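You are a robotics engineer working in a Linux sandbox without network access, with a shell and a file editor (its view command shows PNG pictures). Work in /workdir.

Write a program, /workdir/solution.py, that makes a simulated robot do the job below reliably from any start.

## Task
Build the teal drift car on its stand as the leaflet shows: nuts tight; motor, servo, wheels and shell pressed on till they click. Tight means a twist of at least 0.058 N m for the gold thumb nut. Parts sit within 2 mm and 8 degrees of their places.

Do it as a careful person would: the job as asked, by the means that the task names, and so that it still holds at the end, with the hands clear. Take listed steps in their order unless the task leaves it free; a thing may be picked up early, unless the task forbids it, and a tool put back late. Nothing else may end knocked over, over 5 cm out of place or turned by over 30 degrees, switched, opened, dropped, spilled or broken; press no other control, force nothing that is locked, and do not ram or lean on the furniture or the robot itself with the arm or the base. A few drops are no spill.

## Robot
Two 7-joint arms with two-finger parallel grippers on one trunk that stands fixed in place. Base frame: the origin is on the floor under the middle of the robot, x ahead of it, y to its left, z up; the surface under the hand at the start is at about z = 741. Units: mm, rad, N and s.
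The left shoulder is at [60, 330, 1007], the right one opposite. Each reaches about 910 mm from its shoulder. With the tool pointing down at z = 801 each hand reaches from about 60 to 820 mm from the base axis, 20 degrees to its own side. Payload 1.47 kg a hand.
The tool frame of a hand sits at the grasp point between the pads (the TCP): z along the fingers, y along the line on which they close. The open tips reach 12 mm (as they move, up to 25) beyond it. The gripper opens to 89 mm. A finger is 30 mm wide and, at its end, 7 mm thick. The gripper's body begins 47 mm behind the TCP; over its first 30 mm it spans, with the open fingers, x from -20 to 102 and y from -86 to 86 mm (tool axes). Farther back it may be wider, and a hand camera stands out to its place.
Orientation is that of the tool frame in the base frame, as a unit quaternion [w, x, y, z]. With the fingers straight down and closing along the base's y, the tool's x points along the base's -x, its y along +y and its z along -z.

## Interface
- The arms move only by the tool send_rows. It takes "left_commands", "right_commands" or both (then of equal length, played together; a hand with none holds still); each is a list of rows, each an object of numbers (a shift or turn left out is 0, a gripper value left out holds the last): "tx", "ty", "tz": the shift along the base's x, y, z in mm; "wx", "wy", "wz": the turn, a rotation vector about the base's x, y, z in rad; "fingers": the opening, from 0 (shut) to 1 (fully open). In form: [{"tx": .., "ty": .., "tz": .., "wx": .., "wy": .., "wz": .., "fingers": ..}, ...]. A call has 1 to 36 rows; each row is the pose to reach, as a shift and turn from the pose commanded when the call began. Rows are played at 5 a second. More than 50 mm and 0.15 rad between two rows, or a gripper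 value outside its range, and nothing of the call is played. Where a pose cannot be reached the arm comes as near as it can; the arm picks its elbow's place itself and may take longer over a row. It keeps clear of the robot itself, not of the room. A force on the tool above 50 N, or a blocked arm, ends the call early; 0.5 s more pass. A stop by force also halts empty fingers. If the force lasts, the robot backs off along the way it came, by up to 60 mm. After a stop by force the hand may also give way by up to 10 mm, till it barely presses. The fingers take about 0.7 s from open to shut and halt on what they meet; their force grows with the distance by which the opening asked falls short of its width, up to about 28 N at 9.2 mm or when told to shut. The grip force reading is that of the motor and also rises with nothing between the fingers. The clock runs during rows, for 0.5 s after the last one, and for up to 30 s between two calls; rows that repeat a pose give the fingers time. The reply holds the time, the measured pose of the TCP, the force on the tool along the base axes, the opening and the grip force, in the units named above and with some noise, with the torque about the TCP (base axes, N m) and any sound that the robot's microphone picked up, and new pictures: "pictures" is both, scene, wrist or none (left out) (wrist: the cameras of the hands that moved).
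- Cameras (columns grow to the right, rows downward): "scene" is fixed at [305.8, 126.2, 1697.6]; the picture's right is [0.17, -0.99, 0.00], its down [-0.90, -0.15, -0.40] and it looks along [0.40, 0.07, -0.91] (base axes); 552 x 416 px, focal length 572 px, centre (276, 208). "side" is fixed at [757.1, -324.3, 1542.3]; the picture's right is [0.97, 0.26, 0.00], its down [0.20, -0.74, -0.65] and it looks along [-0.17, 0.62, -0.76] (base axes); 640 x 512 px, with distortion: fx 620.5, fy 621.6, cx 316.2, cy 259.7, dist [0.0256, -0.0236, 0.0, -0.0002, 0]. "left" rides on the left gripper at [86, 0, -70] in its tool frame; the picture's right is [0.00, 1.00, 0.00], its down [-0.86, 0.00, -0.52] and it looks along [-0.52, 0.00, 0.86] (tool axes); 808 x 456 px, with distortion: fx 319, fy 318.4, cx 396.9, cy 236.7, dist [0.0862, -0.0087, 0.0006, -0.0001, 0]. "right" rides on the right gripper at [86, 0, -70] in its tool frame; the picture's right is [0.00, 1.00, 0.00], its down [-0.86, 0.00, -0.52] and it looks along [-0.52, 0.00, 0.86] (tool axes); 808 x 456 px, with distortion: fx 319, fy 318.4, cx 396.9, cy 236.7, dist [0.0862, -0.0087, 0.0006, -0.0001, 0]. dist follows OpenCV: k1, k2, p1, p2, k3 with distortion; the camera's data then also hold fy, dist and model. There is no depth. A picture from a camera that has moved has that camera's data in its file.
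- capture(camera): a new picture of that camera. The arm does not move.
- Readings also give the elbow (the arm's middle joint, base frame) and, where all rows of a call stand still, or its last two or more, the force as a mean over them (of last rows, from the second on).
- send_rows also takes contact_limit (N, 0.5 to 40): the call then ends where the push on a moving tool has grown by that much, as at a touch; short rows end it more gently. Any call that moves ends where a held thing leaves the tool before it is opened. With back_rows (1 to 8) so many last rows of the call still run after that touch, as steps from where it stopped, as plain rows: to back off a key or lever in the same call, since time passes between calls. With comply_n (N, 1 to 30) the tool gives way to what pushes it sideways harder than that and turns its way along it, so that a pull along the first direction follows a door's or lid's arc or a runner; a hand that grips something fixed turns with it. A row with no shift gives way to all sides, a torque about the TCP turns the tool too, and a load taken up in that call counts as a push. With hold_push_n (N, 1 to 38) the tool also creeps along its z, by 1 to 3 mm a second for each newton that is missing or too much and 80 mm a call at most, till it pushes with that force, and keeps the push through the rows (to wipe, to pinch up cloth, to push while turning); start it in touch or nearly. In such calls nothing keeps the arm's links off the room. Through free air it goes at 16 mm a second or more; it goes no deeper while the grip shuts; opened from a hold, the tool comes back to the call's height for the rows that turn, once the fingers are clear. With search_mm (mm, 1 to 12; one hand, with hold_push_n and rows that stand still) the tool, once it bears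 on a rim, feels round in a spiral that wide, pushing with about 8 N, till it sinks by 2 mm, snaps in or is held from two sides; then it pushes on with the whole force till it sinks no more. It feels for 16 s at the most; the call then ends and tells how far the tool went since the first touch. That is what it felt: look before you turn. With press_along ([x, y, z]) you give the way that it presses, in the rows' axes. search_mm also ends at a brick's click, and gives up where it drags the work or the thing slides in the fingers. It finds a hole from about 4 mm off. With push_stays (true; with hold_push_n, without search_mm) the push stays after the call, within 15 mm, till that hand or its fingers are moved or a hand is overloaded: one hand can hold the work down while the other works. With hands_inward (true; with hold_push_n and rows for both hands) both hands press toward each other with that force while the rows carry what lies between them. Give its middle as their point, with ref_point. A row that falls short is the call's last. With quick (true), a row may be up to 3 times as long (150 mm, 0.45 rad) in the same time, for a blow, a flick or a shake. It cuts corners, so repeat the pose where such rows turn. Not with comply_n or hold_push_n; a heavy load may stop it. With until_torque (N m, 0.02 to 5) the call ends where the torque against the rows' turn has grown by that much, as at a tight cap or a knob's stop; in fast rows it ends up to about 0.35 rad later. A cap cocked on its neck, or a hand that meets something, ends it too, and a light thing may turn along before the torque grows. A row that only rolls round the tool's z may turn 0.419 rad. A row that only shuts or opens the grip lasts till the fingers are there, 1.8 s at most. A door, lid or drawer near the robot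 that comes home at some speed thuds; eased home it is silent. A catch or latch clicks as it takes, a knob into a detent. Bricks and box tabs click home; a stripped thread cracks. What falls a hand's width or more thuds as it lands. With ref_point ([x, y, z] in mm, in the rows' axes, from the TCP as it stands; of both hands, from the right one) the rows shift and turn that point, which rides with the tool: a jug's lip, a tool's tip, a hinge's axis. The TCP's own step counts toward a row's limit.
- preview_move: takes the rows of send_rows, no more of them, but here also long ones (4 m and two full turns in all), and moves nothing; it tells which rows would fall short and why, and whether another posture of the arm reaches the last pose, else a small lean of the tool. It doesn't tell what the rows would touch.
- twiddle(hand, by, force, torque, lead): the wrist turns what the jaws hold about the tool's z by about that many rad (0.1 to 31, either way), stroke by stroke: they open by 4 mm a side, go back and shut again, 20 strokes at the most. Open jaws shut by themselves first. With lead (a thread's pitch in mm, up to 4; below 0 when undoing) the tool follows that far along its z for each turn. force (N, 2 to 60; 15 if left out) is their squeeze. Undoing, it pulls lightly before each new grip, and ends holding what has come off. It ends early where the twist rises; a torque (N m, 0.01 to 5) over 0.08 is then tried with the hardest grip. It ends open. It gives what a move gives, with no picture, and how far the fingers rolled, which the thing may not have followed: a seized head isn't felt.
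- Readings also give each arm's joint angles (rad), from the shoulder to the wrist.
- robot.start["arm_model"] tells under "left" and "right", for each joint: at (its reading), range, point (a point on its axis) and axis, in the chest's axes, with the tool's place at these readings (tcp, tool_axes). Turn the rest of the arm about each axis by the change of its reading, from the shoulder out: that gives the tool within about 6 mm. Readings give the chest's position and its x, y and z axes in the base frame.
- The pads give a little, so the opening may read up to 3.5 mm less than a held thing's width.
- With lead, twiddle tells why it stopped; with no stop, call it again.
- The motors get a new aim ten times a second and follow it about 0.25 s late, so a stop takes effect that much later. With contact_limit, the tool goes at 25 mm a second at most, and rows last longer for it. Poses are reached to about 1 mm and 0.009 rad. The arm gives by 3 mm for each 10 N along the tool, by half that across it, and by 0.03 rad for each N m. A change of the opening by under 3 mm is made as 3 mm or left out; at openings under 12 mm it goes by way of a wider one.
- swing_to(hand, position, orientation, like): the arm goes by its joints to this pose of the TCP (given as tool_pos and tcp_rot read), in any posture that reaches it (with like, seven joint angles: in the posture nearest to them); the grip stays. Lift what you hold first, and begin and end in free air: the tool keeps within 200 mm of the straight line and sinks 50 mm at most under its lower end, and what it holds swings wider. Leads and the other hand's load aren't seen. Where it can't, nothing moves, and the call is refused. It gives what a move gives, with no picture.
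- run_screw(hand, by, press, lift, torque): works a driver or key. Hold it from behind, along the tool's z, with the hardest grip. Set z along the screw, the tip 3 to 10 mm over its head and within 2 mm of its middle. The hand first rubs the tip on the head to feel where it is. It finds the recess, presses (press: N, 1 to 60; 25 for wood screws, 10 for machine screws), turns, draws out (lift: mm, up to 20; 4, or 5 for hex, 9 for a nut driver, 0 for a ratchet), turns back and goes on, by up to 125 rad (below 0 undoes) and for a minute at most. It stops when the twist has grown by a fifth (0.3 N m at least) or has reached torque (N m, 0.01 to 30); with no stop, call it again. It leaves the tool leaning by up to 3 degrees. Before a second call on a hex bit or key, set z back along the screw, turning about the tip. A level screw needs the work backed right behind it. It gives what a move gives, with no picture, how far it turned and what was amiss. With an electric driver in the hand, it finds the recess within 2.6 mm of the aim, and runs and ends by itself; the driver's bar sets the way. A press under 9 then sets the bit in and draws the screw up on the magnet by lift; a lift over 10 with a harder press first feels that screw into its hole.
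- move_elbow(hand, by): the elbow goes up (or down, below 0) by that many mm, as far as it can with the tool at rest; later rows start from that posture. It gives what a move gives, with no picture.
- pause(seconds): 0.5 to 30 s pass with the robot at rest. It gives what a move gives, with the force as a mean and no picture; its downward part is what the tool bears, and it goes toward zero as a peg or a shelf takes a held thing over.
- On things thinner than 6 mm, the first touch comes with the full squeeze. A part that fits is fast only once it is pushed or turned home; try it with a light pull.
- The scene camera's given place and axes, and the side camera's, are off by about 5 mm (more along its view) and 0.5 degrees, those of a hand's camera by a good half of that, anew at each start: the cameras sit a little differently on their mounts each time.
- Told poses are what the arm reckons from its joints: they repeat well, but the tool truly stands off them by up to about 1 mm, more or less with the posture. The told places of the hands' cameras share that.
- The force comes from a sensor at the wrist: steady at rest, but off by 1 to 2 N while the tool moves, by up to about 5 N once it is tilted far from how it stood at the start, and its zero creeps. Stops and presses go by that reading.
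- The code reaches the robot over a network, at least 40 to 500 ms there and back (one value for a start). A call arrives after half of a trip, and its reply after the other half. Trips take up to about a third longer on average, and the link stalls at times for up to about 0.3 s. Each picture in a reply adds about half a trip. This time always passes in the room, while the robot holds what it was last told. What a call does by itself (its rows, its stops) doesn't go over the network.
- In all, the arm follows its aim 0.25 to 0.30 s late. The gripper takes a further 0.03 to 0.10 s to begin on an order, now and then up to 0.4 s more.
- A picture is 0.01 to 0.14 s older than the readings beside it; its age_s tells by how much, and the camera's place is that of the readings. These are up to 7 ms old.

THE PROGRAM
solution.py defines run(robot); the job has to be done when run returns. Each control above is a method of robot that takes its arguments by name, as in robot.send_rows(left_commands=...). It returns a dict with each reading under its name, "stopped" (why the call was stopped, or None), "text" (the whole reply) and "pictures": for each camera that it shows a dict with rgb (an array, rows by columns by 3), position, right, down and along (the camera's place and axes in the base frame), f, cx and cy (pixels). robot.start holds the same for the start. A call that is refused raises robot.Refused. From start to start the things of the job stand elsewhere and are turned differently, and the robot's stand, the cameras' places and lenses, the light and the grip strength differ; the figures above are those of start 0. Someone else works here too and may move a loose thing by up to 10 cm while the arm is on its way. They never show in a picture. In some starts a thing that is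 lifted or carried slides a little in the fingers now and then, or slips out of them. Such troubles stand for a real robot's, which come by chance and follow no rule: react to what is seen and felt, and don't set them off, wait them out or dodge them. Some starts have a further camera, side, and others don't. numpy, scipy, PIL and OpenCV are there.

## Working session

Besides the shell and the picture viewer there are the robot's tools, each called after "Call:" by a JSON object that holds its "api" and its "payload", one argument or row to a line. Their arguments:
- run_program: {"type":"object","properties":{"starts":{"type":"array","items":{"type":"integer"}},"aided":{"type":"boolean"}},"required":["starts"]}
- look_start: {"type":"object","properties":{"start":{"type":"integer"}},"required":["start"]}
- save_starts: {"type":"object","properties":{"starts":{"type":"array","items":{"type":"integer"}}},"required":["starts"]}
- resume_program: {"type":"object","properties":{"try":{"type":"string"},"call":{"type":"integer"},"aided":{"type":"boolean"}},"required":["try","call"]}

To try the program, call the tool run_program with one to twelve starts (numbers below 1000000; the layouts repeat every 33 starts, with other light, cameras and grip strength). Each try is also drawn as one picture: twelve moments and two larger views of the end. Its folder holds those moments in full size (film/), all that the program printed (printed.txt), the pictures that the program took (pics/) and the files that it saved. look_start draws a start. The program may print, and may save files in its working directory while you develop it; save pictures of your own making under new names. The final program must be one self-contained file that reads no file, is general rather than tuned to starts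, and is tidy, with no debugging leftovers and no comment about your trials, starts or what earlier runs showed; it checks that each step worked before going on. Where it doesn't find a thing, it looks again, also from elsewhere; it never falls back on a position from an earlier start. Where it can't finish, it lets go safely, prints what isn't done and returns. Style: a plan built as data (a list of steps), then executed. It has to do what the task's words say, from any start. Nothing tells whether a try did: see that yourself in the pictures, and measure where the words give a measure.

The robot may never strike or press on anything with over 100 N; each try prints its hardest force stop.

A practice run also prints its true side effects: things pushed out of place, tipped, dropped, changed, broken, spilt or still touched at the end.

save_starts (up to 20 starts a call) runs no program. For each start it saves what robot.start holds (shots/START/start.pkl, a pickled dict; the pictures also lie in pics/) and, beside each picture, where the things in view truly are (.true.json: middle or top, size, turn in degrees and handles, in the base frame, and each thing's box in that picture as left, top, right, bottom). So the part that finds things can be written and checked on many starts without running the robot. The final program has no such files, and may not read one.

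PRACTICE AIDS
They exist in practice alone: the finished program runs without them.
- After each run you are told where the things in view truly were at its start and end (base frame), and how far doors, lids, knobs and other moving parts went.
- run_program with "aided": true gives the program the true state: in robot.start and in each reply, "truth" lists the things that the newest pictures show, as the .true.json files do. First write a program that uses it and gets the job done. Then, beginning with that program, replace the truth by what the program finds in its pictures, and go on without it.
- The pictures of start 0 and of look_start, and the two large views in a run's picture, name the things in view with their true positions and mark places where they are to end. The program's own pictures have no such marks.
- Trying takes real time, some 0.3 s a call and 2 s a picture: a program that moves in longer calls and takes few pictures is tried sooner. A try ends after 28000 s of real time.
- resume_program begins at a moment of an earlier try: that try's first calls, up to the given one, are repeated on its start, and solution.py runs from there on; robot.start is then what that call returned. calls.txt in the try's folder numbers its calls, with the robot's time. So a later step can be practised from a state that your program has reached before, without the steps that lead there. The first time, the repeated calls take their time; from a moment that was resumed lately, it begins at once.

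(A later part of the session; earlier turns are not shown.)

```bash
cd /workdir && cat src/h_steps.py
```

```text
# ---------------------------------------------------------------- looking round

def sight(eye, target, right):
    """The tool's pose that puts its camera at the eye, looking at the target."""
    along = unit(np.subtract(target, eye))
    right = unit(right - along * (right @ along))
    return pose(eye, np.array([right, np.cross(along, right), along]).T) @ inv(CAMERA)


TABLE_SIGHTS = [sight((-130, 140, 215), (-155, 140, -55), -Y), sight((40, 130, 225), (40, 130, -55), -Y),
                sight((30, -130, 225), (30, -130, -55), -Y), sight((-130, -140, 215), (-155, -140, -55), -Y)]
CAR_SIGHTS = [sight((0, 75, 125), (0, 0, 0), X), sight((0, -75, 125), (0, 0, 0), -X)]
FURTHER_SIGHTS = [sight((-100, -250, 215), (-100, -280, -55), -Y), sight((-230, 0, 200), (-260, 0, -55), -Y),
                  sight((-170, 0, 130), (-60, 0, -55), -Y), sight((90, 220, 200), (170, 260, -55), -Y),
                  sight((110, 0, 190), (130, 0, -55), -Y), sight((40, -170, 200), (160, -240, -55), -Y)]
RIGHT_SIGHTS = [sight((-120, -200, 150), (-120, -200, -55), -Y), sight((-60, -200, 120), (-60, -240, -55), X),
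                sight((-60, -270, 120), (-60, -200, -55), -X)]
STOCK = {SHELL: 1, DECK: 1, RACK: 2, REST: 1, BATTERY: 1, BUMPER: 1, CONTROLLER: 1, SERVO: 1, MOTOR: 1, NUT: 2, WHEEL: 4}


class Scout:
    """Moves the arms through the room, and keeps the room up to date from what they see."""

    def __init__(self, robot):
        self.robot, self.room, self.fallen = robot, None, set()
        self.arms = self.left, self.right = Arm(robot, 'left'), Arm(robot, 'right')

    def travel(self, arm, goal, joints, attempts=3):
        """Swings an arm to a pose; with a load, a short way at a time. Without a way, it tries from higher up."""
        try:
            for frame, posture in route(arm, self.room, goal, joints):
                places = arm.model.forward(np.linspace(arm.joints, posture, 9))[0][:, :3, 3]
                pieces = int(np.linalg.norm(np.diff(places, axis=0), axis=1).sum() // 70) + 1 if arm.load else 1
                postures = np.linspace(arm.joints, posture, pieces + 1)[1:]
                for piece in zip([*arm.model.forward(postures)[0][:-1], frame], postures):
                    arm.swing(*piece)
        except NoWay as trouble:
            note('  NOWAY', trouble, arm.joints, joints)  # DEV
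            if attempts == 1:
                raise
            self.rise(arm)
            self.travel(arm, goal, joints, attempts - 1)

    def stops(self, arm, tools):
        """Those of the poses in which the arm can be, each with its posture."""
        costs, postures = arm_costs(arm, self.room, np.array(tools), np.array(tools))
        return [(tool, posture) for tool, posture, cost in zip(tools, postures, costs) if np.isfinite(cost)]

    def park(self, arm):
        place = (330, -540, 1020) if arm is self.right else (400, self.room.car[1, 3] + 150, 1000)
        if np.linalg.norm(arm.tool[:3, 3] - place) > 10:
            for stop in self.stops(arm, [pose(place, FINGERS_DOWN)]):
                self.travel(arm, *stop)

    def rise(self, arm):
        if arm.tool[2, 3] < self.room.car[2, 3] + 70:
            arm.move(shifted(arm.tool, 30 * Z), speed=40, contact_limit=8)

    def pictures(self, arm, stops):
        """A picture from each of the stops that the arm gets to."""
        views = []
        if stops and not arm.load and arm.opening < WIDEST:
            arm.grip(WIDEST)
        for stop in stops:
            with suppress(NoWay):
                self.travel(arm, *stop)
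                views.append(arm.look())
        return views

    def look_from(self, arm, sights):
        """Pictures from sights that are given from the car."""
        return self.pictures(arm, self.stops(arm, [shifted(tool, self.room.car[:3, 3]) for tool in sights])) if sights else []

    def calibrate(self, arm, sights):
        views = self.look_from(arm, sights)
        arm.mount, level, count = calibrate(views, self.room.level)
        if count < 200:
            raise Trouble('the grid of the mat does not show')
        for view in views:
            view.frame = view.told @ arm.mount
        arm.calibrated = True
        note('calibrated', arm.hand, step_between(np.eye(4), arm.mount), level, count, len(views))  # DEV
        return views, level

    def make_ready(self, arm):
        """Takes the other arm out of the way, and gets to know this one's camera."""
        self.park(self.left if arm is self.right else self.right)
        if not arm.calibrated:
            self.calibrate(arm, RIGHT_SIGHTS)

    def look_round(self, place, size):
        """Pictures of a place from close by and from all round, by the arm that is better placed for it."""
        plans = {arm: viewpoints(arm, self.room, place, size) for arm in self.arms}
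        arm = min(plans, key=lambda arm: plans[arm][0] + 10 * (arm is self.right))
        self.make_ready(arm)
        views = self.pictures(arm, plans[arm][1])
        for view in views: keep(view, 'round', place=place)  # DEV
        self.park(self.right)
        return views

    def find_stand(self):
        """Finds the chassis, first roughly from the fixed camera, then from close by."""
        if self.room:
            self.park(self.left)
        scene = View(self.robot.capture(camera='scene')['pictures']['scene'])
        car, _ = find_car([scene], (660, 150, TABLE_LEVEL + Room.STAND_HEIGHT), 180, 3)
        self.room = Room(pose((*car[:2, 3], TABLE_LEVEL + Room.STAND_HEIGHT)))
        self.park(self.right)
        views, level = self.calibrate(self.left, TABLE_SIGHTS + CAR_SIGHTS)
        car, _ = find_car(views, (*car[:2, 3], level + Room.STAND_HEIGHT), 45, 1)
        car, share = max((fit_edges(views[-2:], CHASSIS.shape, shifted(car, (x, y, 0)), (1, 1, 1, 0.5, 0.5, 1),
                                    reaches=(4, 3, 2, 1.5, 1.2)) for x in (-2.5, 0, 2.5) for y in (-5, -2.5, 0, 2.5, 5)),
                         key=lambda fit: fit[1])
        note('car', fmt(car), share)  # DEV
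        if share < 0.5:
            raise Trouble('the chassis is not found')
        self.room.car, self.room.level = car, level
        self.take_stock(views)

    def take_stock(self, views=None):
        """Finds all that is not yet on the car. Where something is missing, it looks again from elsewhere."""
        room, examined = self.room, []
        views = views or self.look_from(self.left, TABLE_SIGHTS + CAR_SIGHTS)
        for sights in ([], FURTHER_SIGHTS):
            views += self.look_from(self.left, sights)
            room.things = [thing for thing in room.things if thing.seat or thing is self.left.load]
            for kind, count in STOCK.items():
                for thing in find_lying(room, kind, views, count - room.count(kind)):
                    room.things.append(thing)
                    if kind is RACK:
                        room.things += find_in_rack(room, thing, views)
                    elif kind is DECK and thing.frame[2, 3] > room.level + 6:
                        thing.support = Thing(REST, shifted(thing.frame, -DECK.rests[1][:3, 3]), list(views))
                        room.things.append(thing.support)
                    elif kind is WHEEL:
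                        self.fallen.add(WHEEL)
            for kind in STOCK:
                if kind in self.fallen or (sights and kind.grips and room.count(kind) < STOCK[kind]):
                    self.find_strays(kind, views, examined)
            note_stock(self, views)  # DEV
            if all(room.count(kind) >= count for kind, count in STOCK.items() if kind.grips):
                return

    def find_strays(self, kind, views, examined):
        """Looks from all round at the parts of a kind that may lie anyhow, then at places where a missing one may be.

        `examined` keeps the places looked at with their pictures, for the next call.
        """
        room = self.room

        def examine(place):
            near = next((near for at, near in examined if np.linalg.norm(at - place) < 10), None)
            if near is None:
                near = self.look_round(place, kind.size)
                examined.append((place, near))
            found = find_fallen(room, kind, near, place) if near else (None, 0)
            note('  examined', kind.name, place, found[0] and fmt(found[0].frame), found[1])  # DEV
            return found

        for thing in room.loose(kind):
            room.things.remove(thing)
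            found, share = examine(thing.middle)
            if share > SURE_EVIDENCE:
                stays = thing.support and evidence(kind, found.views, thing.frame, room.screens()) > 0.85 * share
                room.things.append(thing if stays else found)
            elif not found and kind is not WHEEL:
                room.things.append(thing)
        for place in suspects(room, kind, views)[:4] if room.count(kind) < STOCK[kind] else ():
            if room.count(kind) < STOCK[kind]:
                found, share = examine(place)
                room.things += [found] if share > SURE_EVIDENCE else []

    def shows(self, thing, view):
        note('  shows', evidence(thing.kind, [view], thing.frame, self.room.screens(thing, thing.support)))  # DEV
        return evidence(thing.kind, [view], thing.frame, self.room.screens(thing, thing.support)) > LEAST_EVIDENCE / 2

    def confirm(self, thing, view):
        """Checks from close by that a thing lies where it was seen, and which way round."""
        room, kind, support = self.room, thing.kind, thing.support
        screens = room.screens(thing, support)
        if not self.shows(thing, view):
            raise Trouble(f'the {kind.name} is not where it was')
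        views = thing.views = thing.views + [view]
        if kind is WHEEL and support:
            before = support.frame
            support.frame = settle(room, RACK, support.views + [view], before, room.screens(support), 2)
            for wheel in room.things:
                if wheel.support is support:
                    wheel.frame = support.frame @ inv(before) @ wheel.frame
        else:
            about = pose(thing.middle)
            starts = [thing.frame] + [about @ pose(turn=Z * np.pi) @ inv(about) @ thing.frame] * (kind.spins == 1 and kind not in self.fallen)
            options = [settle(room, kind, views, frame, screens, 2.5) for frame in starts]
            note('  options', [round(evidence(kind, [view], frame, screens), 2) for frame in options])  # DEV
            thing.frame = max(options, key=lambda frame: evidence(kind, [view], frame, screens))
            search = Search(kind, [view], screens, thing.middle[2])
            turned = [about @ pose(turn=Z * yaw * DEG) @ inv(about) @ starts[0] for yaw in (0, -6, 6)]
            afresh = settle(room, kind, [view], search.guesses(view, turned, 1)[0], screens, 2.5)
            note('  afresh', search.score(afresh)[1], search.score(thing.frame)[1], *kind.apart(afresh, thing.frame))  # DEV
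            if search.score(afresh)[1] > search.score(thing.frame)[1] + 0.12:
                thing.frame, thing.views = afresh, [view]
            if support:
                support.frame = shifted(thing.frame, -DECK.rests[1][:3, 3])
        if kind is WHEEL and spokes_side(views, thing.frame, screens) < -0.03:
            thing.frame = thing.frame @ OVER

    def refit_car(self, *views):
        """The chassis as it shows in these views; it has some play on its stand."""
        load = self.left.load
        screens = [(thing.kind.shape, thing.frame) for thing in self.room.things if thing.seat]
        screens += [(load.kind.shape, views[0].tool @ load.held)] if load else []
        car, share = fit_edges(views, CHASSIS.shape, self.room.car, (0.5, 0.5, 0.3, 0.2, 0.2, 0.7), screens, (4, 3, 2, 1.5))
        note('  car', step_between(self.room.car, car), share)  # DEV
        return car if share > 0.4 else self.room.car


# ---------------------------------------------------------------- handling parts

IN_HAND, SLID = (0.25, 0.5, 2, 0.5, 1, 0.8), (0.3, 0.5, 2, 0.5, 6, 0.8)
PROBES = [(0, 0), (1.2, 0), (-1.2, 0), (0, 1.2), (0, -1.2), (2.4, 0), (-2.4, 0),
          (1.4, 1.4), (-1.4, -1.4), (1.4, -1.4), (-1.4, 1.4), (0, 0)]


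def squared(held, grip):
    """The pose that a thing takes between the pads: in their middle, its faces flat on them."""
    across, middle = held[:3, grip.axis], grip.face.mean(0)
    turn = rot(np.cross(across, Y * np.sign(across[1]))) @ held[:3, :3]
    return pose(apply(held, middle) * [1, 0, 1] - turn @ middle, turn)


def fit_in_hand(view, kind, held):
    """The pose of a held thing: about as it was gripped or, where that shows clearly, slid or turned between the pads."""
    def fit(start, spread, doubt):
        frame, share = fit_edges([view], kind.shape, start, freedoms(held, spread))
        return share / 4 + evidence(kind, [view], frame) - doubt, frame

    down = view.tool[:3, :3] @ (view.tool[2, :3] * [-1, 0, -1])
    fits = [fit(shifted(view.tool @ held, slide * down), spread, 0.08 * (slide > 0) + doubt)
            for slide in (0, 2.5, 5, 7.5) for spread, doubt in ((IN_HAND, 0), (SLID, 0.14))]
    if max(worth for worth, _ in fits) < GOOD_EVIDENCE:
        search, pivot = Search(kind, [view], [], 0), pose(apply(held, kind.middle))
        starts = [view.tool @ pivot @ pose((x, 0, z), Y * pitch * DEG) @ inv(pivot) @ held
                  for x in (-5, 0, 5) for z in (-4, 0, 4, 8) for pitch in range(-28, 29, 7)]
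        fits += [fit(start, SLID, 0.3) for start in sorted(starts, key=lambda start: -search.score(start)[1])[:3]]
    return max(fits, key=lambda fit: fit[0])[1]


class Handler(Scout):
    """Takes parts, lays them down and brings them to their seats."""

    def refit_load(self, arm):
        """Looks how the load sits in the fingers now."""
        thing, view = arm.load, arm.look()
        frame = thing.frame = fit_in_hand(view, thing.kind, thing.held)
        note('  held', (inv(view.tool) @ frame)[:3, 3] - thing.held[:3, 3], rotvec(inv(view.tool) @ frame @ inv(thing.held)) * 100, evidence(thing.kind, [view], frame), arm.width)  # DEV
        keep(view, 'held', kind=thing.kind.name, at=frame, before=view.tool @ thing.held, width=arm.width)  # DEV
        return view, inv(view.tool) @ frame

    def take(self, stance):
        """Takes a thing where it lies. Returns False where a close look calls for another stance."""
        arm, thing, grip, room = stance.arm, stance.thing, stance.grip, self.room
        note_take(self, stance)  # DEV
        arm.grip(stance.opening)
        self.travel(arm, stance.path[-1], stance.joints)
        thing.frame = stance.frame
        self.confirm(thing, arm.look())
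        note('  hover', step_between(stance.frame, thing.frame))  # DEV
        keep(thing.views[-1], 'hover', kind=thing.kind.name, at=thing.frame)  # DEV
        path = thing.frame @ inv(stance.frame) @ stance.path
        clear = hand_costs(room.obstacles(thing), hand_spans(grip.width, stance.opening), path[None], 0)
< truncated lines 273-347 >
...e):
        """Pushes a thing aside, gently, with the shut fingers."""
        arm, path = stance.arm, stance.path
        note(' shove', arm.hand, fmt(path[3]), path[0][:3, 3], stance.cost)  # DEV
        self.make_ready(arm)
        arm.grip(0)
        self.travel(arm, path[-1], stance.joints)
        arm.look()
        arm.tare()
        arm.move(path[4], path[3], speed=15, contact_limit=2)
        short = max(arm.tool[2, 3] - path[3][2, 3], 0)
        if short < 3:
            arm.move(shifted(path[0], short * Z), speed=20, contact_limit=4)
        note('  shoved', arm.tool[:3, 3], arm.force, arm.stopped and 'stop')  # DEV
        arm.move(*path[3:])

    def fetch(self, seat):
        """Gets a part for the seat into the left hand. One that lies awkwardly is first laid somewhere better."""
        room, moved = self.room, False
        for _ in range(6):
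            things = room.loose(seat.kind)
            if not things:
                raise Trouble(f'no {seat.kind.name} is in sight')
            if seat.kind is SHELL and abs(things[0].frame[2, 1]) > 0.6:
                for stance in topples(self.arms, room, things[0])[:1]:
                    self.shove(stance)
                    raise Mishap('the shell lay on its side')
            if len(room.missed) > 2:
                break
            takes = direct_takes(self.left, room, things, seat)
            moves = None
            if not takes or (takes[0].cost > 4.3 and not moved):
                options = (relocation(self.arms, room, thing, rest, thorough) for thorough in (False, True)[:2 - bool(takes)] for thing in things
                           for rest in thing.better_rests() + [thing.rest()] * (not moved))
                moves = next(filter(None, options), None)
            if moves and not (takes and takes[0].cost < moves[0].cost + 1.5):
                note(' relocating to', fmt(moves[1].frame), moves[1].cost, takes[0].cost if takes else None)  # DEV
                self.relocate(*moves)
                moved = True
            elif not takes:
                break
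            elif self.take(takes[0]):
                return
        room.missed = []
        options = sorted((stance for thing in things for stance in shoves(self.arms, room, thing)), key=lambda stance: stance.cost)
        if options:
            self.shove(next((stance for stance in options[:8] if frees(self.arms, room, stance)), options[0]))
        raise Mishap(f'the {seat.kind.name} cannot be taken where it lies')

    def feel(self, seat, goal, out):
        """Moves the load in along the way out till it bears. Returns how far out it still is."""
        arm = self.left

        def depth():
            return (arm.tool - goal)[:3, 3] @ out

        arm.tare()
        if not arm.move(shifted(goal, out * (seat.short or -1)), speed=8, contact_limit=3):
            for _ in range(4):
                if depth() < seat.short + 0.5 or arm.force @ out > 0.7 * seat.push:
                    break
                arm.lean(-out * seat.push, goal)
        note('  felt', (arm.tool - goal)[:3, 3], arm.force, arm.sounds)  # DEV
        return depth()

    def insert(self, seat):
        """Brings the load over its seat by sight and into it by feel. Returns the seat's pose and the tool's there."""
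        arm, thing, room = self.left, self.left.load, self.room
        options = seat_stances(arm, room, thing, seat, inv(thing.held)[None], np.zeros(1), thing.grip.width, least=-1)
        if not options:
            self.put_down(arm)
            raise Trouble(f'the {thing.kind.name} sits badly in the fingers')
        stance, way, out = options[0], seat.way(room.car), room.car[:3, :3] @ seat.out
        place = inv(room.car) @ shifted(stance.frame, -out * seat.short)
        self.travel(arm, stance.path[-1], stance.joints)
        for _ in range(2):
            view, held = self.refit_load(arm)
            frame = self.refit_car(view) @ place
            goal = frame @ inv(held)
            arm.move(shifted(goal, way[1]), speed=40)
        thing.held = held
        checkpoint(self, 'over')  # DEV
        doubt = unit(np.cross(out, np.cross(view.eye - frame[:3, 3], out)))
        depths, arm.sounds = [], []
        for along, across in PROBES:
            aim = shifted(goal, along * doubt + across * np.cross(out, doubt))
            if depths:
                arm.move(shifted(arm.tool, out * (seat.entry + 1.5 - depths[-1])), shifted(aim, way[1]), speed=25)
            depths.append(self.feel(seat, aim, out))
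            if min(depths) > seat.entry + 3.5:
                break
            if depths[-1] < seat.caught or depths[-1] < np.median(depths) - 1.6 or arm.clicked:
                return room.car @ place, aim
        arm.move(shifted(arm.tool, out * (seat.entry + 2.5 - depths[-1])), stance.path[-1], speed=40)
        raise Trouble(f'the {thing.kind.name} does not find its seat')

    def inspect(self, thing, proud=0, leeway=1):
        """Checks that a part sits in its seat, or that much above it. One view tells nothing along its line of
        sight; where it leaves doubt, more are taken."""
        kind, room, views = thing.kind, self.room, [self.left.look()]
        for sights in ([], CAR_SIGHTS):
            views += self.look_from(self.left, sights)
            change = self.refit_car(*views) @ inv(room.car)
            frame = change @ thing.frame @ pose(Z * proud)
            screens = [(shape, change @ at) for shape, at in room.screens(thing)]
            found, share = fit_edges(views, kind.shape, frame, (2, 2, 1.5, 5, 5, 5), screens, (7, 5, 3, 2, 1.5))
            off, ray = apply(found, kind.middle) - apply(frame, kind.middle), unit(views[0].eye - frame[:3, 3])
            distance, angle = np.linalg.norm(off if sights else np.cross(off, ray)), kind.apart(frame, found)[1]
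            shown = evidence(kind, views, found, screens)
            note('  inspect', off, round(distance, 2), round(angle / DEG, 1), share, shown)  # DEV
            keep(views[-1], 'inspect', kind=kind.name, at=found, before=frame)  # DEV
            if shown > LEAST_EVIDENCE and distance / leeway < (2.5 if sights else 1.5) and angle / leeway < (8 if sights else 6) * DEG:
                return
        thing.frame, thing.seat = found, None
        raise Mishap(f'the {kind.name} does not sit right')


# ---------------------------------------------------------------- making parts fast

MOST_PUSH = 32
TWIST = 0.085
THREAD = 0.7
MOST_TURN = 70


class Builder(Handler):
    """Carries out steps."""

    def push_till_click(self, seat, square):
        """Pushes harder and harder till it clicks, then eases off. Returns whether the part stays in.
        A push from the side also holds the car down in its cradle."""
        arm, way = self.left, -unit(self.room.car[:3, :3] @ seat.out + 0.2 * Z)
        for push in range(8, MOST_PUSH + 1, 4):
            if arm.clicked:
                break
            arm.lean(way * push, square)
            note('  push', push, (arm.tool - square)[:3, 3], arm.force, arm.torque, arm.sounds)  # DEV
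        for _ in range(2):
            arm.lean(0 * way, square)
            note('  eased', (arm.tool - square)[:3, 3], arm.force, arm.sounds)  # DEV
        return arm.clicked

    def push_home(self, step, goal):
        """Clicks a part home while the fingers hold it."""
        if not self.push_till_click(step.seat, goal):
            self.left.move(*[shifted(goal, by) for by in step.seat.way(self.room.car)], speed=25)
            raise Trouble(f'the {step.seat.kind.name} does not click')

    def press_home(self, step, thing):
        """Clicks a part home with the shut fingers."""
        arm = self.left
        if arm.clicked:
            return
        options = press_stances(arm, self.room, thing, step.point)
        if not options:
            raise Trouble(f'the {thing.kind.name} cannot be pressed')
        path = options[0].path
        arm.grip(0)
        self.travel(arm, path[-1], options[0].joints)
        path = self.refit_car(arm.look()) @ inv(self.room.car) @ path
        arm.move(path[1])
        arm.tare()
        arm.move(shifted(path[0], -thing.frame[:3, 2]), speed=8, contact_limit=3)
        note('  touch', (arm.tool - path[0])[:3, 3], arm.force, arm.stopped and 'stop')  # DEV
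        clicked = self.push_till_click(step.seat, arm.tool)
        arm.move(*path[1:], speed=40)
        if not clicked:
            self.inspect(thing, step.proud, step.leeway)
            raise Trouble(f'the {thing.kind.name} does not click')

    def screw_down(self, step, thing):
        """Turns a nut, stroke by stroke within the room that the fingers have, till it twice bears the twist."""
        arm, room = self.left, self.room
        options = screw_stances(arm, room, thing, step.seat)
        if not options:
            raise Trouble('the nut cannot be turned')
        stance, low, high = options[0]
        arm.grip(stance.opening)
        self.travel(arm, stance.path[-1], stance.joints)
        goal = self.refit_car(arm.look()) @ inv(room.car) @ stance.path[0]
        note('  rolls', low, high, fmt(stance.grasp))  # DEV
        checkpoint(self, 'screw')  # DEV
        arm.tare()
        if not arm.move(goal, speed=25, contact_limit=5):
            raise Trouble('the hand met something')
        borne = 0
        for _ in range(int(MOST_TURN / max(high - low, 0.3))):
            arm.follow(arm.line(arm.aim, goal @ pose(turn=Z * low), 100, 0.4))
            borne = borne + 1 if arm.twiddle(high - low, TWIST, THREAD) else 0
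            note('  stroke', (arm.tool - goal)[:3, 3], self.robot.last['text'].split('fingers rolled')[-1].replace('\n', ' '), arm.sounds)  # DEV
            if borne == 2:
                break
        arm.move(shifted(arm.aim, 35 * Z), speed=40)
        if borne < 2:
            raise Trouble('the nut does not come tight')
        self.inspect(thing)

    def put_on(self, step):
        """Fetches a part, sets it on its seat and lets go of it."""
        arm, seat = self.left, step.seat
        if not arm.load:
            self.fetch(seat)
        thing = arm.load
        frame, goal = self.insert(seat)
        if step.held:
            step.held(self, step, goal)
        else:
            arm.lean(0 * Z, goal)
        self.let_go(arm, 5)
        thing.seat, thing.frame = seat, frame
        arm.move(shifted(arm.aim, 20 * seat.out), shifted(arm.aim, 20 * seat.out * [1, 1, 0] + 35 * Z), speed=40)
        self.inspect(thing, step.proud, step.leeway)
        return thing

    def seated(self, step):
        """The part that is on the step's seat, if any; one that was given up for lost may turn out to sit there."""
        room, seat = self.room, step.seat
        for thing, share in itertools.product(() if step.held else room.loose(seat.kind), (0, 0.5, 1)):
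            distance, angle = seat.kind.apart(thing.frame, room.car @ seat.frame @ pose(share * step.proud * Z))
            if distance < 1.9 * step.leeway and angle < 7 * DEG * step.leeway:
                thing.seat, thing.frame = seat, room.car @ seat.frame
        return next((thing for thing in room.things if thing.seat is seat), None)

    def recover(self):
        """Gets the hands clear after some trouble, and finds out where everything is now."""
        for arm in self.arms:
            self.rise(arm)
        if self.right.load:
            self.put_down(self.right)
        self.park(self.right)
        if not self.left.load:
            self.take_stock()

    def carry_out(self, step, attempts=8):
        self.left.sounds = []
        for attempt in range(attempts):
            try:
                if not self.room or not self.room.things:
                    self.find_stand()
                elif attempt:
                    self.recover()
                if attempt and attempt % 2 == 0 and self.left.load:
                    self.put_down(self.left)
                thing = self.seated(step) or self.put_on(step)
                if step.after:
                    step.after(self, step, thing)
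                return True
            except Trouble as trouble:
                print(f'{step.text}: {trouble}')
                if isinstance(trouble, Mishap):
                    self.fallen.add(step.seat.kind)
                note('TROUBLE', trouble)  # DEV
        return False

    def withdraw(self, attempts=3):
        """Lays down what is still held and takes the hands clear."""
        for arm, _ in itertools.product(self.arms, range(attempts)):
            try:
                self.rise(arm)
                if arm.load:
                    self.put_down(arm)
                self.park(arm)
            except Trouble as trouble:
                print(f'withdrawing: {trouble}')


# ---------------------------------------------------------------- the plan

@dataclass
class Step:
    """A step of the leaflet: where its part goes, and what makes it fast while `held` or `after` letting go.
    Till then it stands `proud` of its seat; `point` is where to press it, `leeway` how loosely it may sit."""
    text: str
    seat: Seat
    held: object = None
    after: object = None
    proud: float = 0
    point: tuple = (0, 0, 0)
    leeway: float = 1


def across_car(x):
    return pose((x, 0, FLOOR), -Z * np.pi / 2)


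PLAN = [
    Step('press the motor in', Seat(MOTOR, across_car(62.47), 3.5, 2.7), after=Builder.press_home, proud=1.4, point=(0, 0, 15.85)),
    Step('press the servo in', Seat(SERVO, across_car(-32.07), 3.5, 2.7), after=Builder.press_home, proud=1.4, point=(2, 0, 14.27)),
    Step('set the speed controller in', Seat(CONTROLLER, across_car(12.9), 3.5, 2)),
    Step('set the battery in', Seat(BATTERY, across_car(-5.6), 3.5, 2)),
    Step('set the bumper on its pins', Seat(BUMPER, across_car(-67.55), 11, 5, push=6)),
    Step('set the top deck on its studs', Seat(DECK, pose((np.mean(STUDS), 0, SHOULDER)), 10, 7.3, short=6, grips=2,
                                               pitches=range(-35, 36, 5), offsets=range(-8, 9, 2), push=3)),
    *[Step(f'tighten the {end} nut', Seat(NUT, pose((x, 0, 15.2)), 8.2, 6.2, push=3),
           after=Builder.screw_down, proud=4.1) for end, x in zip(('front', 'rear'), STUDS)],
    *[Step(f'press the {end} {side} wheel on',
           Seat(WHEEL, pose((x, s * 26, AXLE_Z), -s * X * np.pi / 2), 6, 3.4, out=s * Y, pitches=range(-130, 131, 10),
                offsets=(0, -4, 4, -8, 8, -12, 12), push=7),
           after=Builder.press_home, proud=1, point=(0, 0, 4.25), leeway=2)
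      for side, s in (('right', 1), ('left', -1)) for end, x in zip(('front', 'rear'), AXLES)],
    Step('press the shell on', Seat(SHELL, pose((-2.1, 0, 4)), 14, 6, offsets=(0, -8, 8)), held=Builder.push_home, leeway=2)]


def run(robot):
    builder, left_to_do = Builder(robot), list(PLAN)
    while left_to_do and builder.carry_out(left_to_do[0]):
        left_to_do.pop(0)
    builder.withdraw()
    for step in left_to_do:
        print(f'not done: {step.text}')
```

```bash
cd /workdir && sed -n 270,350p src/h_steps.py; cat dev2.py; cat dev0.py | head -80
```

```text
        keep(thing.views[-1], 'hover', kind=thing.kind.name, at=thing.frame)  # DEV
        path = thing.frame @ inv(stance.frame) @ stance.path
        clear = hand_costs(room.obstacles(thing), hand_spans(grip.width, stance.opening), path[None], 0)
        if gap(thing.frame, stance.frame)[1] > 0.2 or not np.isfinite(clear[0]):
            return False
        arm.tare()
        if not arm.move(path[2], path[1], contact_limit=5):
            raise Trouble('the hand met something')
        spread = freedoms(thing.frame, (1, 1, 0.1, 0.1, 0.1, 2))
        view, before = arm.look(), thing.frame
        thing.frame, share = fit_edges([view], thing.kind.shape, thing.frame, spread, room.screens(thing), (3, 2, 1.5))
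        note('  near', step_between(before, thing.frame), share)  # DEV
        keep(view, 'near', kind=thing.kind.name, at=thing.frame)  # DEV
        if not self.shows(thing, view):
            raise Trouble(f'the {thing.kind.name} is not where it was')
        path = thing.frame @ inv(stance.frame) @ stance.path
        arm.tare()
        arm.move(shifted(path[0], -Z * bool(room.pinch(thing))), speed=20, contact_limit=4)
        reached = gap(arm.tool, path[0])[0] < 2
        note('  down', step_between(path[0], arm.tool), arm.force, arm.stopped and 'stop')  # DEV
        if reached:
            arm.grip(grip.width - 10)
        if not reached or not -4.7 - grip.width / 35 < arm.width - grip.width < 3:
            note('  width', arm.width)  # DEV
            room.missed.append(path[0])
            arm.grip(stance.opening)
            arm.move(*path[1:])
            raise Mishap(f'the fingers missed the {thing.kind.name}')
        thing.held, thing.grip = squared(inv(arm.tool) @ thing.frame, grip), grip
        thing.support, thing.views, arm.load, room.missed = None, [], thing, []
        arm.move(*path[1:], speed=60)
        return True

    def let_go(self, arm, spare):
        thing, arm.load = arm.load, None
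        arm.grip(max(arm.width, thing.grip.width) + spare)
        thing.held = None

    def lay(self, stance):
        """Lays the load down, by touch."""
        arm, thing = stance.arm, stance.arm.load
        self.travel(arm, stance.path[-1], stance.joints)
        _, held = self.refit_load(arm)
        goal = stance.frame @ inv(held)
        arm.tare()
        if arm.move(shifted(goal, 8 * Z), contact_limit=5):
            arm.tare()
            arm.move(shifted(goal, -2 * Z), speed=12, contact_limit=2.5)
        note('  laid', step_between(goal, arm.tool), arm.force, arm.stopped and 'stop')  # DEV
        path = goal @ inv(stance.path[0]) @ stance.path[1:]
        if arm.tool[2, 3] > goal[2, 3] + 4:
            arm.move(*path)
            raise Trouble('something lies where the part was to be laid')
        thing.frame = shifted(stance.frame, (arm.tool - goal)[:3, 3] * [1, 1, 0])
        self.let_go(arm, 8)
        arm.move(*path, speed=60)
        if stance.settles:
            self.fallen.add(thing.kind)
            self.park(self.right)
            self.take_stock()

    def put_down(self, arm):
        """Lays the load on the table, whichever way up the grasp allows."""
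        thing = arm.load
        lays = [stance for rest in thing.kind.rests if not rest[2, 3] and abs(rest[2, thing.grip.axis]) < 0.5
                for stance in lay_stances(arm, self.room, thing, rest, thing.grip, inv(thing.held)[None], np.zeros(1),
                                          self.left.model.shoulder)]
        if not lays:
            raise Trouble(f'there is no place to lay the {thing.kind.name}')
        self.lay(min(lays, key=lambda stance: stance.cost))

    def relocate(self, take, lay):
        self.make_ready(take.arm)
        if self.take(take):
            self.lay(lay)
        self.park(self.right)

    def shove(self, stance):
        """Pushes a thing aside, gently, with the shut fingers."""
        arm, path = stance.arm, stance.path
        note(' shove', arm.hand, fmt(path[3]), path[0][:3, 3], stance.cost)  # DEV


def note(*words):
    text = ' '.join(f'{w:.2f}' if isinstance(w, (float, np.floating)) else str(w) for w in words)
    spy = getattr(note, 'spy', None)
    if spy is None: return
    with open('notes.txt', 'a') as f: f.write(f'[{spy.count} {spy.time:.0f}s] {text}\n')


def note_stock(job, views):
    for v in views: keep(v, 'survey', level=job.room.level, car=job.room.car, width=job.left.width)
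    note('stock', ' '.join(f'{t.kind.name[:5]}({t.middle[0]:.0f},{t.middle[1]:.0f},{t.middle[2]:.0f}{"" if t.frame[2,2]>.9 or t.support else " TIPPED"})' for t in job.room.things if not t.seat and (not job.fallen or t.kind in job.fallen)), 'MISSING', [k.name for k, n in STOCK.items() if job.room.count(k) < n])


def note_take(job, st):
    g = st.grasp; loc = (st.grip.face.mean(0) - g[:3, 3]) @ g[:3, :3]
    note(f' take {st.thing.kind.name} {st.arm.hand} at {st.thing.middle} cost {st.cost:.1f} axis {st.grip.axis} off {-loc[0]:.0f} depth {tip_depth(st.grip.width)-loc[2]:.1f} tilt {np.degrees(np.arccos(min(1,-st.path[0][2,2]))):.0f} open +{st.opening-st.grip.width:.0f}')


def all_kinds(): return {k.name: k for k in list(globals().values()) if isinstance(k, Kind)}


def checkpoint(job, tag):
    spy = job.robot; th = job.room.things
    st = dict(car=job.room.car, level=job.room.level, fallen=[k.name for k in job.fallen], step=getattr(spy, 'step', 0), model=spy.start['arm_model'], count=spy.count,
              things=[dict(kind=t.kind.name, frame=t.frame, held=t.held, support=th.index(t.support) if t.support in th else None, grip=next((k for k, g in enumerate(t.kind.grips) if g is t.grip), None),
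                           seat=next((k for k, s in enumerate(PLAN) if s.seat is t.seat), None)) for t in th],
              arms={a.hand: dict(mount=a.mount, calibrated=a.calibrated, bias=a.bias, aim=a.aim, opening=a.opening, zero=a.zero, sounds=list(a.sounds), load=th.index(a.load) if a.load else None) for a in job.arms})
    pickle.dump(st, open(f'state_{spy.count:04d}_{tag}.pkl', 'wb'))


def restore(robot, path):
    st = pickle.load(open(path, 'rb'))
    robot.start = dict(robot.start, arm_model=st['model']); robot.count = st['count']
    robot.start['chest position'] = [0, 0, 1007]
    job = Builder(robot); kinds = all_kinds()
    job.room = Room(st['car']); job.room.level = st['level']; job.fallen = {kinds[n] for n in st['fallen']}
    th = job.room.things = [Thing(kinds[d['kind']], d['frame'], held=d['held'], grip=None if d['grip'] is None else kinds[d['kind']].grips[d['grip']], seat=None if d['seat'] is None else PLAN[d['seat']].seat) for d in st['things']]
    for t, d in zip(th, st['things']): t.support = None if d['support'] is None else th[d['support']]
    for a in job.arms:
        d = st['arms'][a.hand]
        for k, v in d.items(): setattr(a, k, v)
        a.load = None if d['load'] is None else th[d['load']]
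        a.note(robot.start)
    return job, st['step']


real_run, real_carry = run, Builder.carry_out


real_route = route


def route(arm, room, goal, joints):
    try:
        return real_route(arm, room, goal, joints)
    except Trouble:
        checkpoint(route.job, 'route'); pickle.dump((arm.hand, goal, joints), open(f'goal_{route.job.robot.count:04d}.pkl', 'wb'))
        raise


def dev_carry(self, step, *a, **k):
    self.robot.step = next(k for k, s in enumerate(PLAN) if s is step)
    note('==', step.text); route.job = self
    if self.room: checkpoint(self, f'step{self.robot.step}')
    return real_carry(self, step, *a, **k)


Builder.carry_out = dev_carry


def run(robot):
    robot = note.spy = Spy(robot); t0 = time.time()
    try:
        globals().get('experiment', real_run)(robot)
    except Exception:
        traceback.print_exc(file=sys.stdout); note(traceback.format_exc())
    note('END cpu', time.process_time(), 'wall', time.time() - t0, 'MB', __import__('resource').getrusage(0).ru_maxrss // 1024)
    robot.save()


# ---- development layer
import pickle, time, os, sys, traceback
np.set_printoptions(precision=2, suppress=True, linewidth=220)


CAP = 3600


class Spy:
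    step = 0

    def __init__(self, robot):
        self.real, self.log, self.count, self.truth = robot, [], 0, robot.start.get('truth')
        self.start, self.Refused = robot.start, robot.Refused
        self.time, self.last = robot.start['time_s'], robot.start; self.t0 = self.time

    def __getattr__(self, name):
        def call(**kw):
            if self.time - self.t0 > CAP: raise SystemError('time cap')
            reply = getattr(self.real, name)(**kw)
            self.count += 1
            self.log.append((name, kw, {k: v for k, v in reply.items() if k != 'pictures'}))
            if reply.get('truth'):
                self.truth = reply['truth']
            if 'left_tool_pos' in reply:
                self.last, self.time = reply, reply['time_s']
            if reply.get('heard'): note('   HEARD', reply['heard'])
            return reply
        return call

    def save(self):
        pickle.dump(self.log, open('log.pkl', 'wb'))
```

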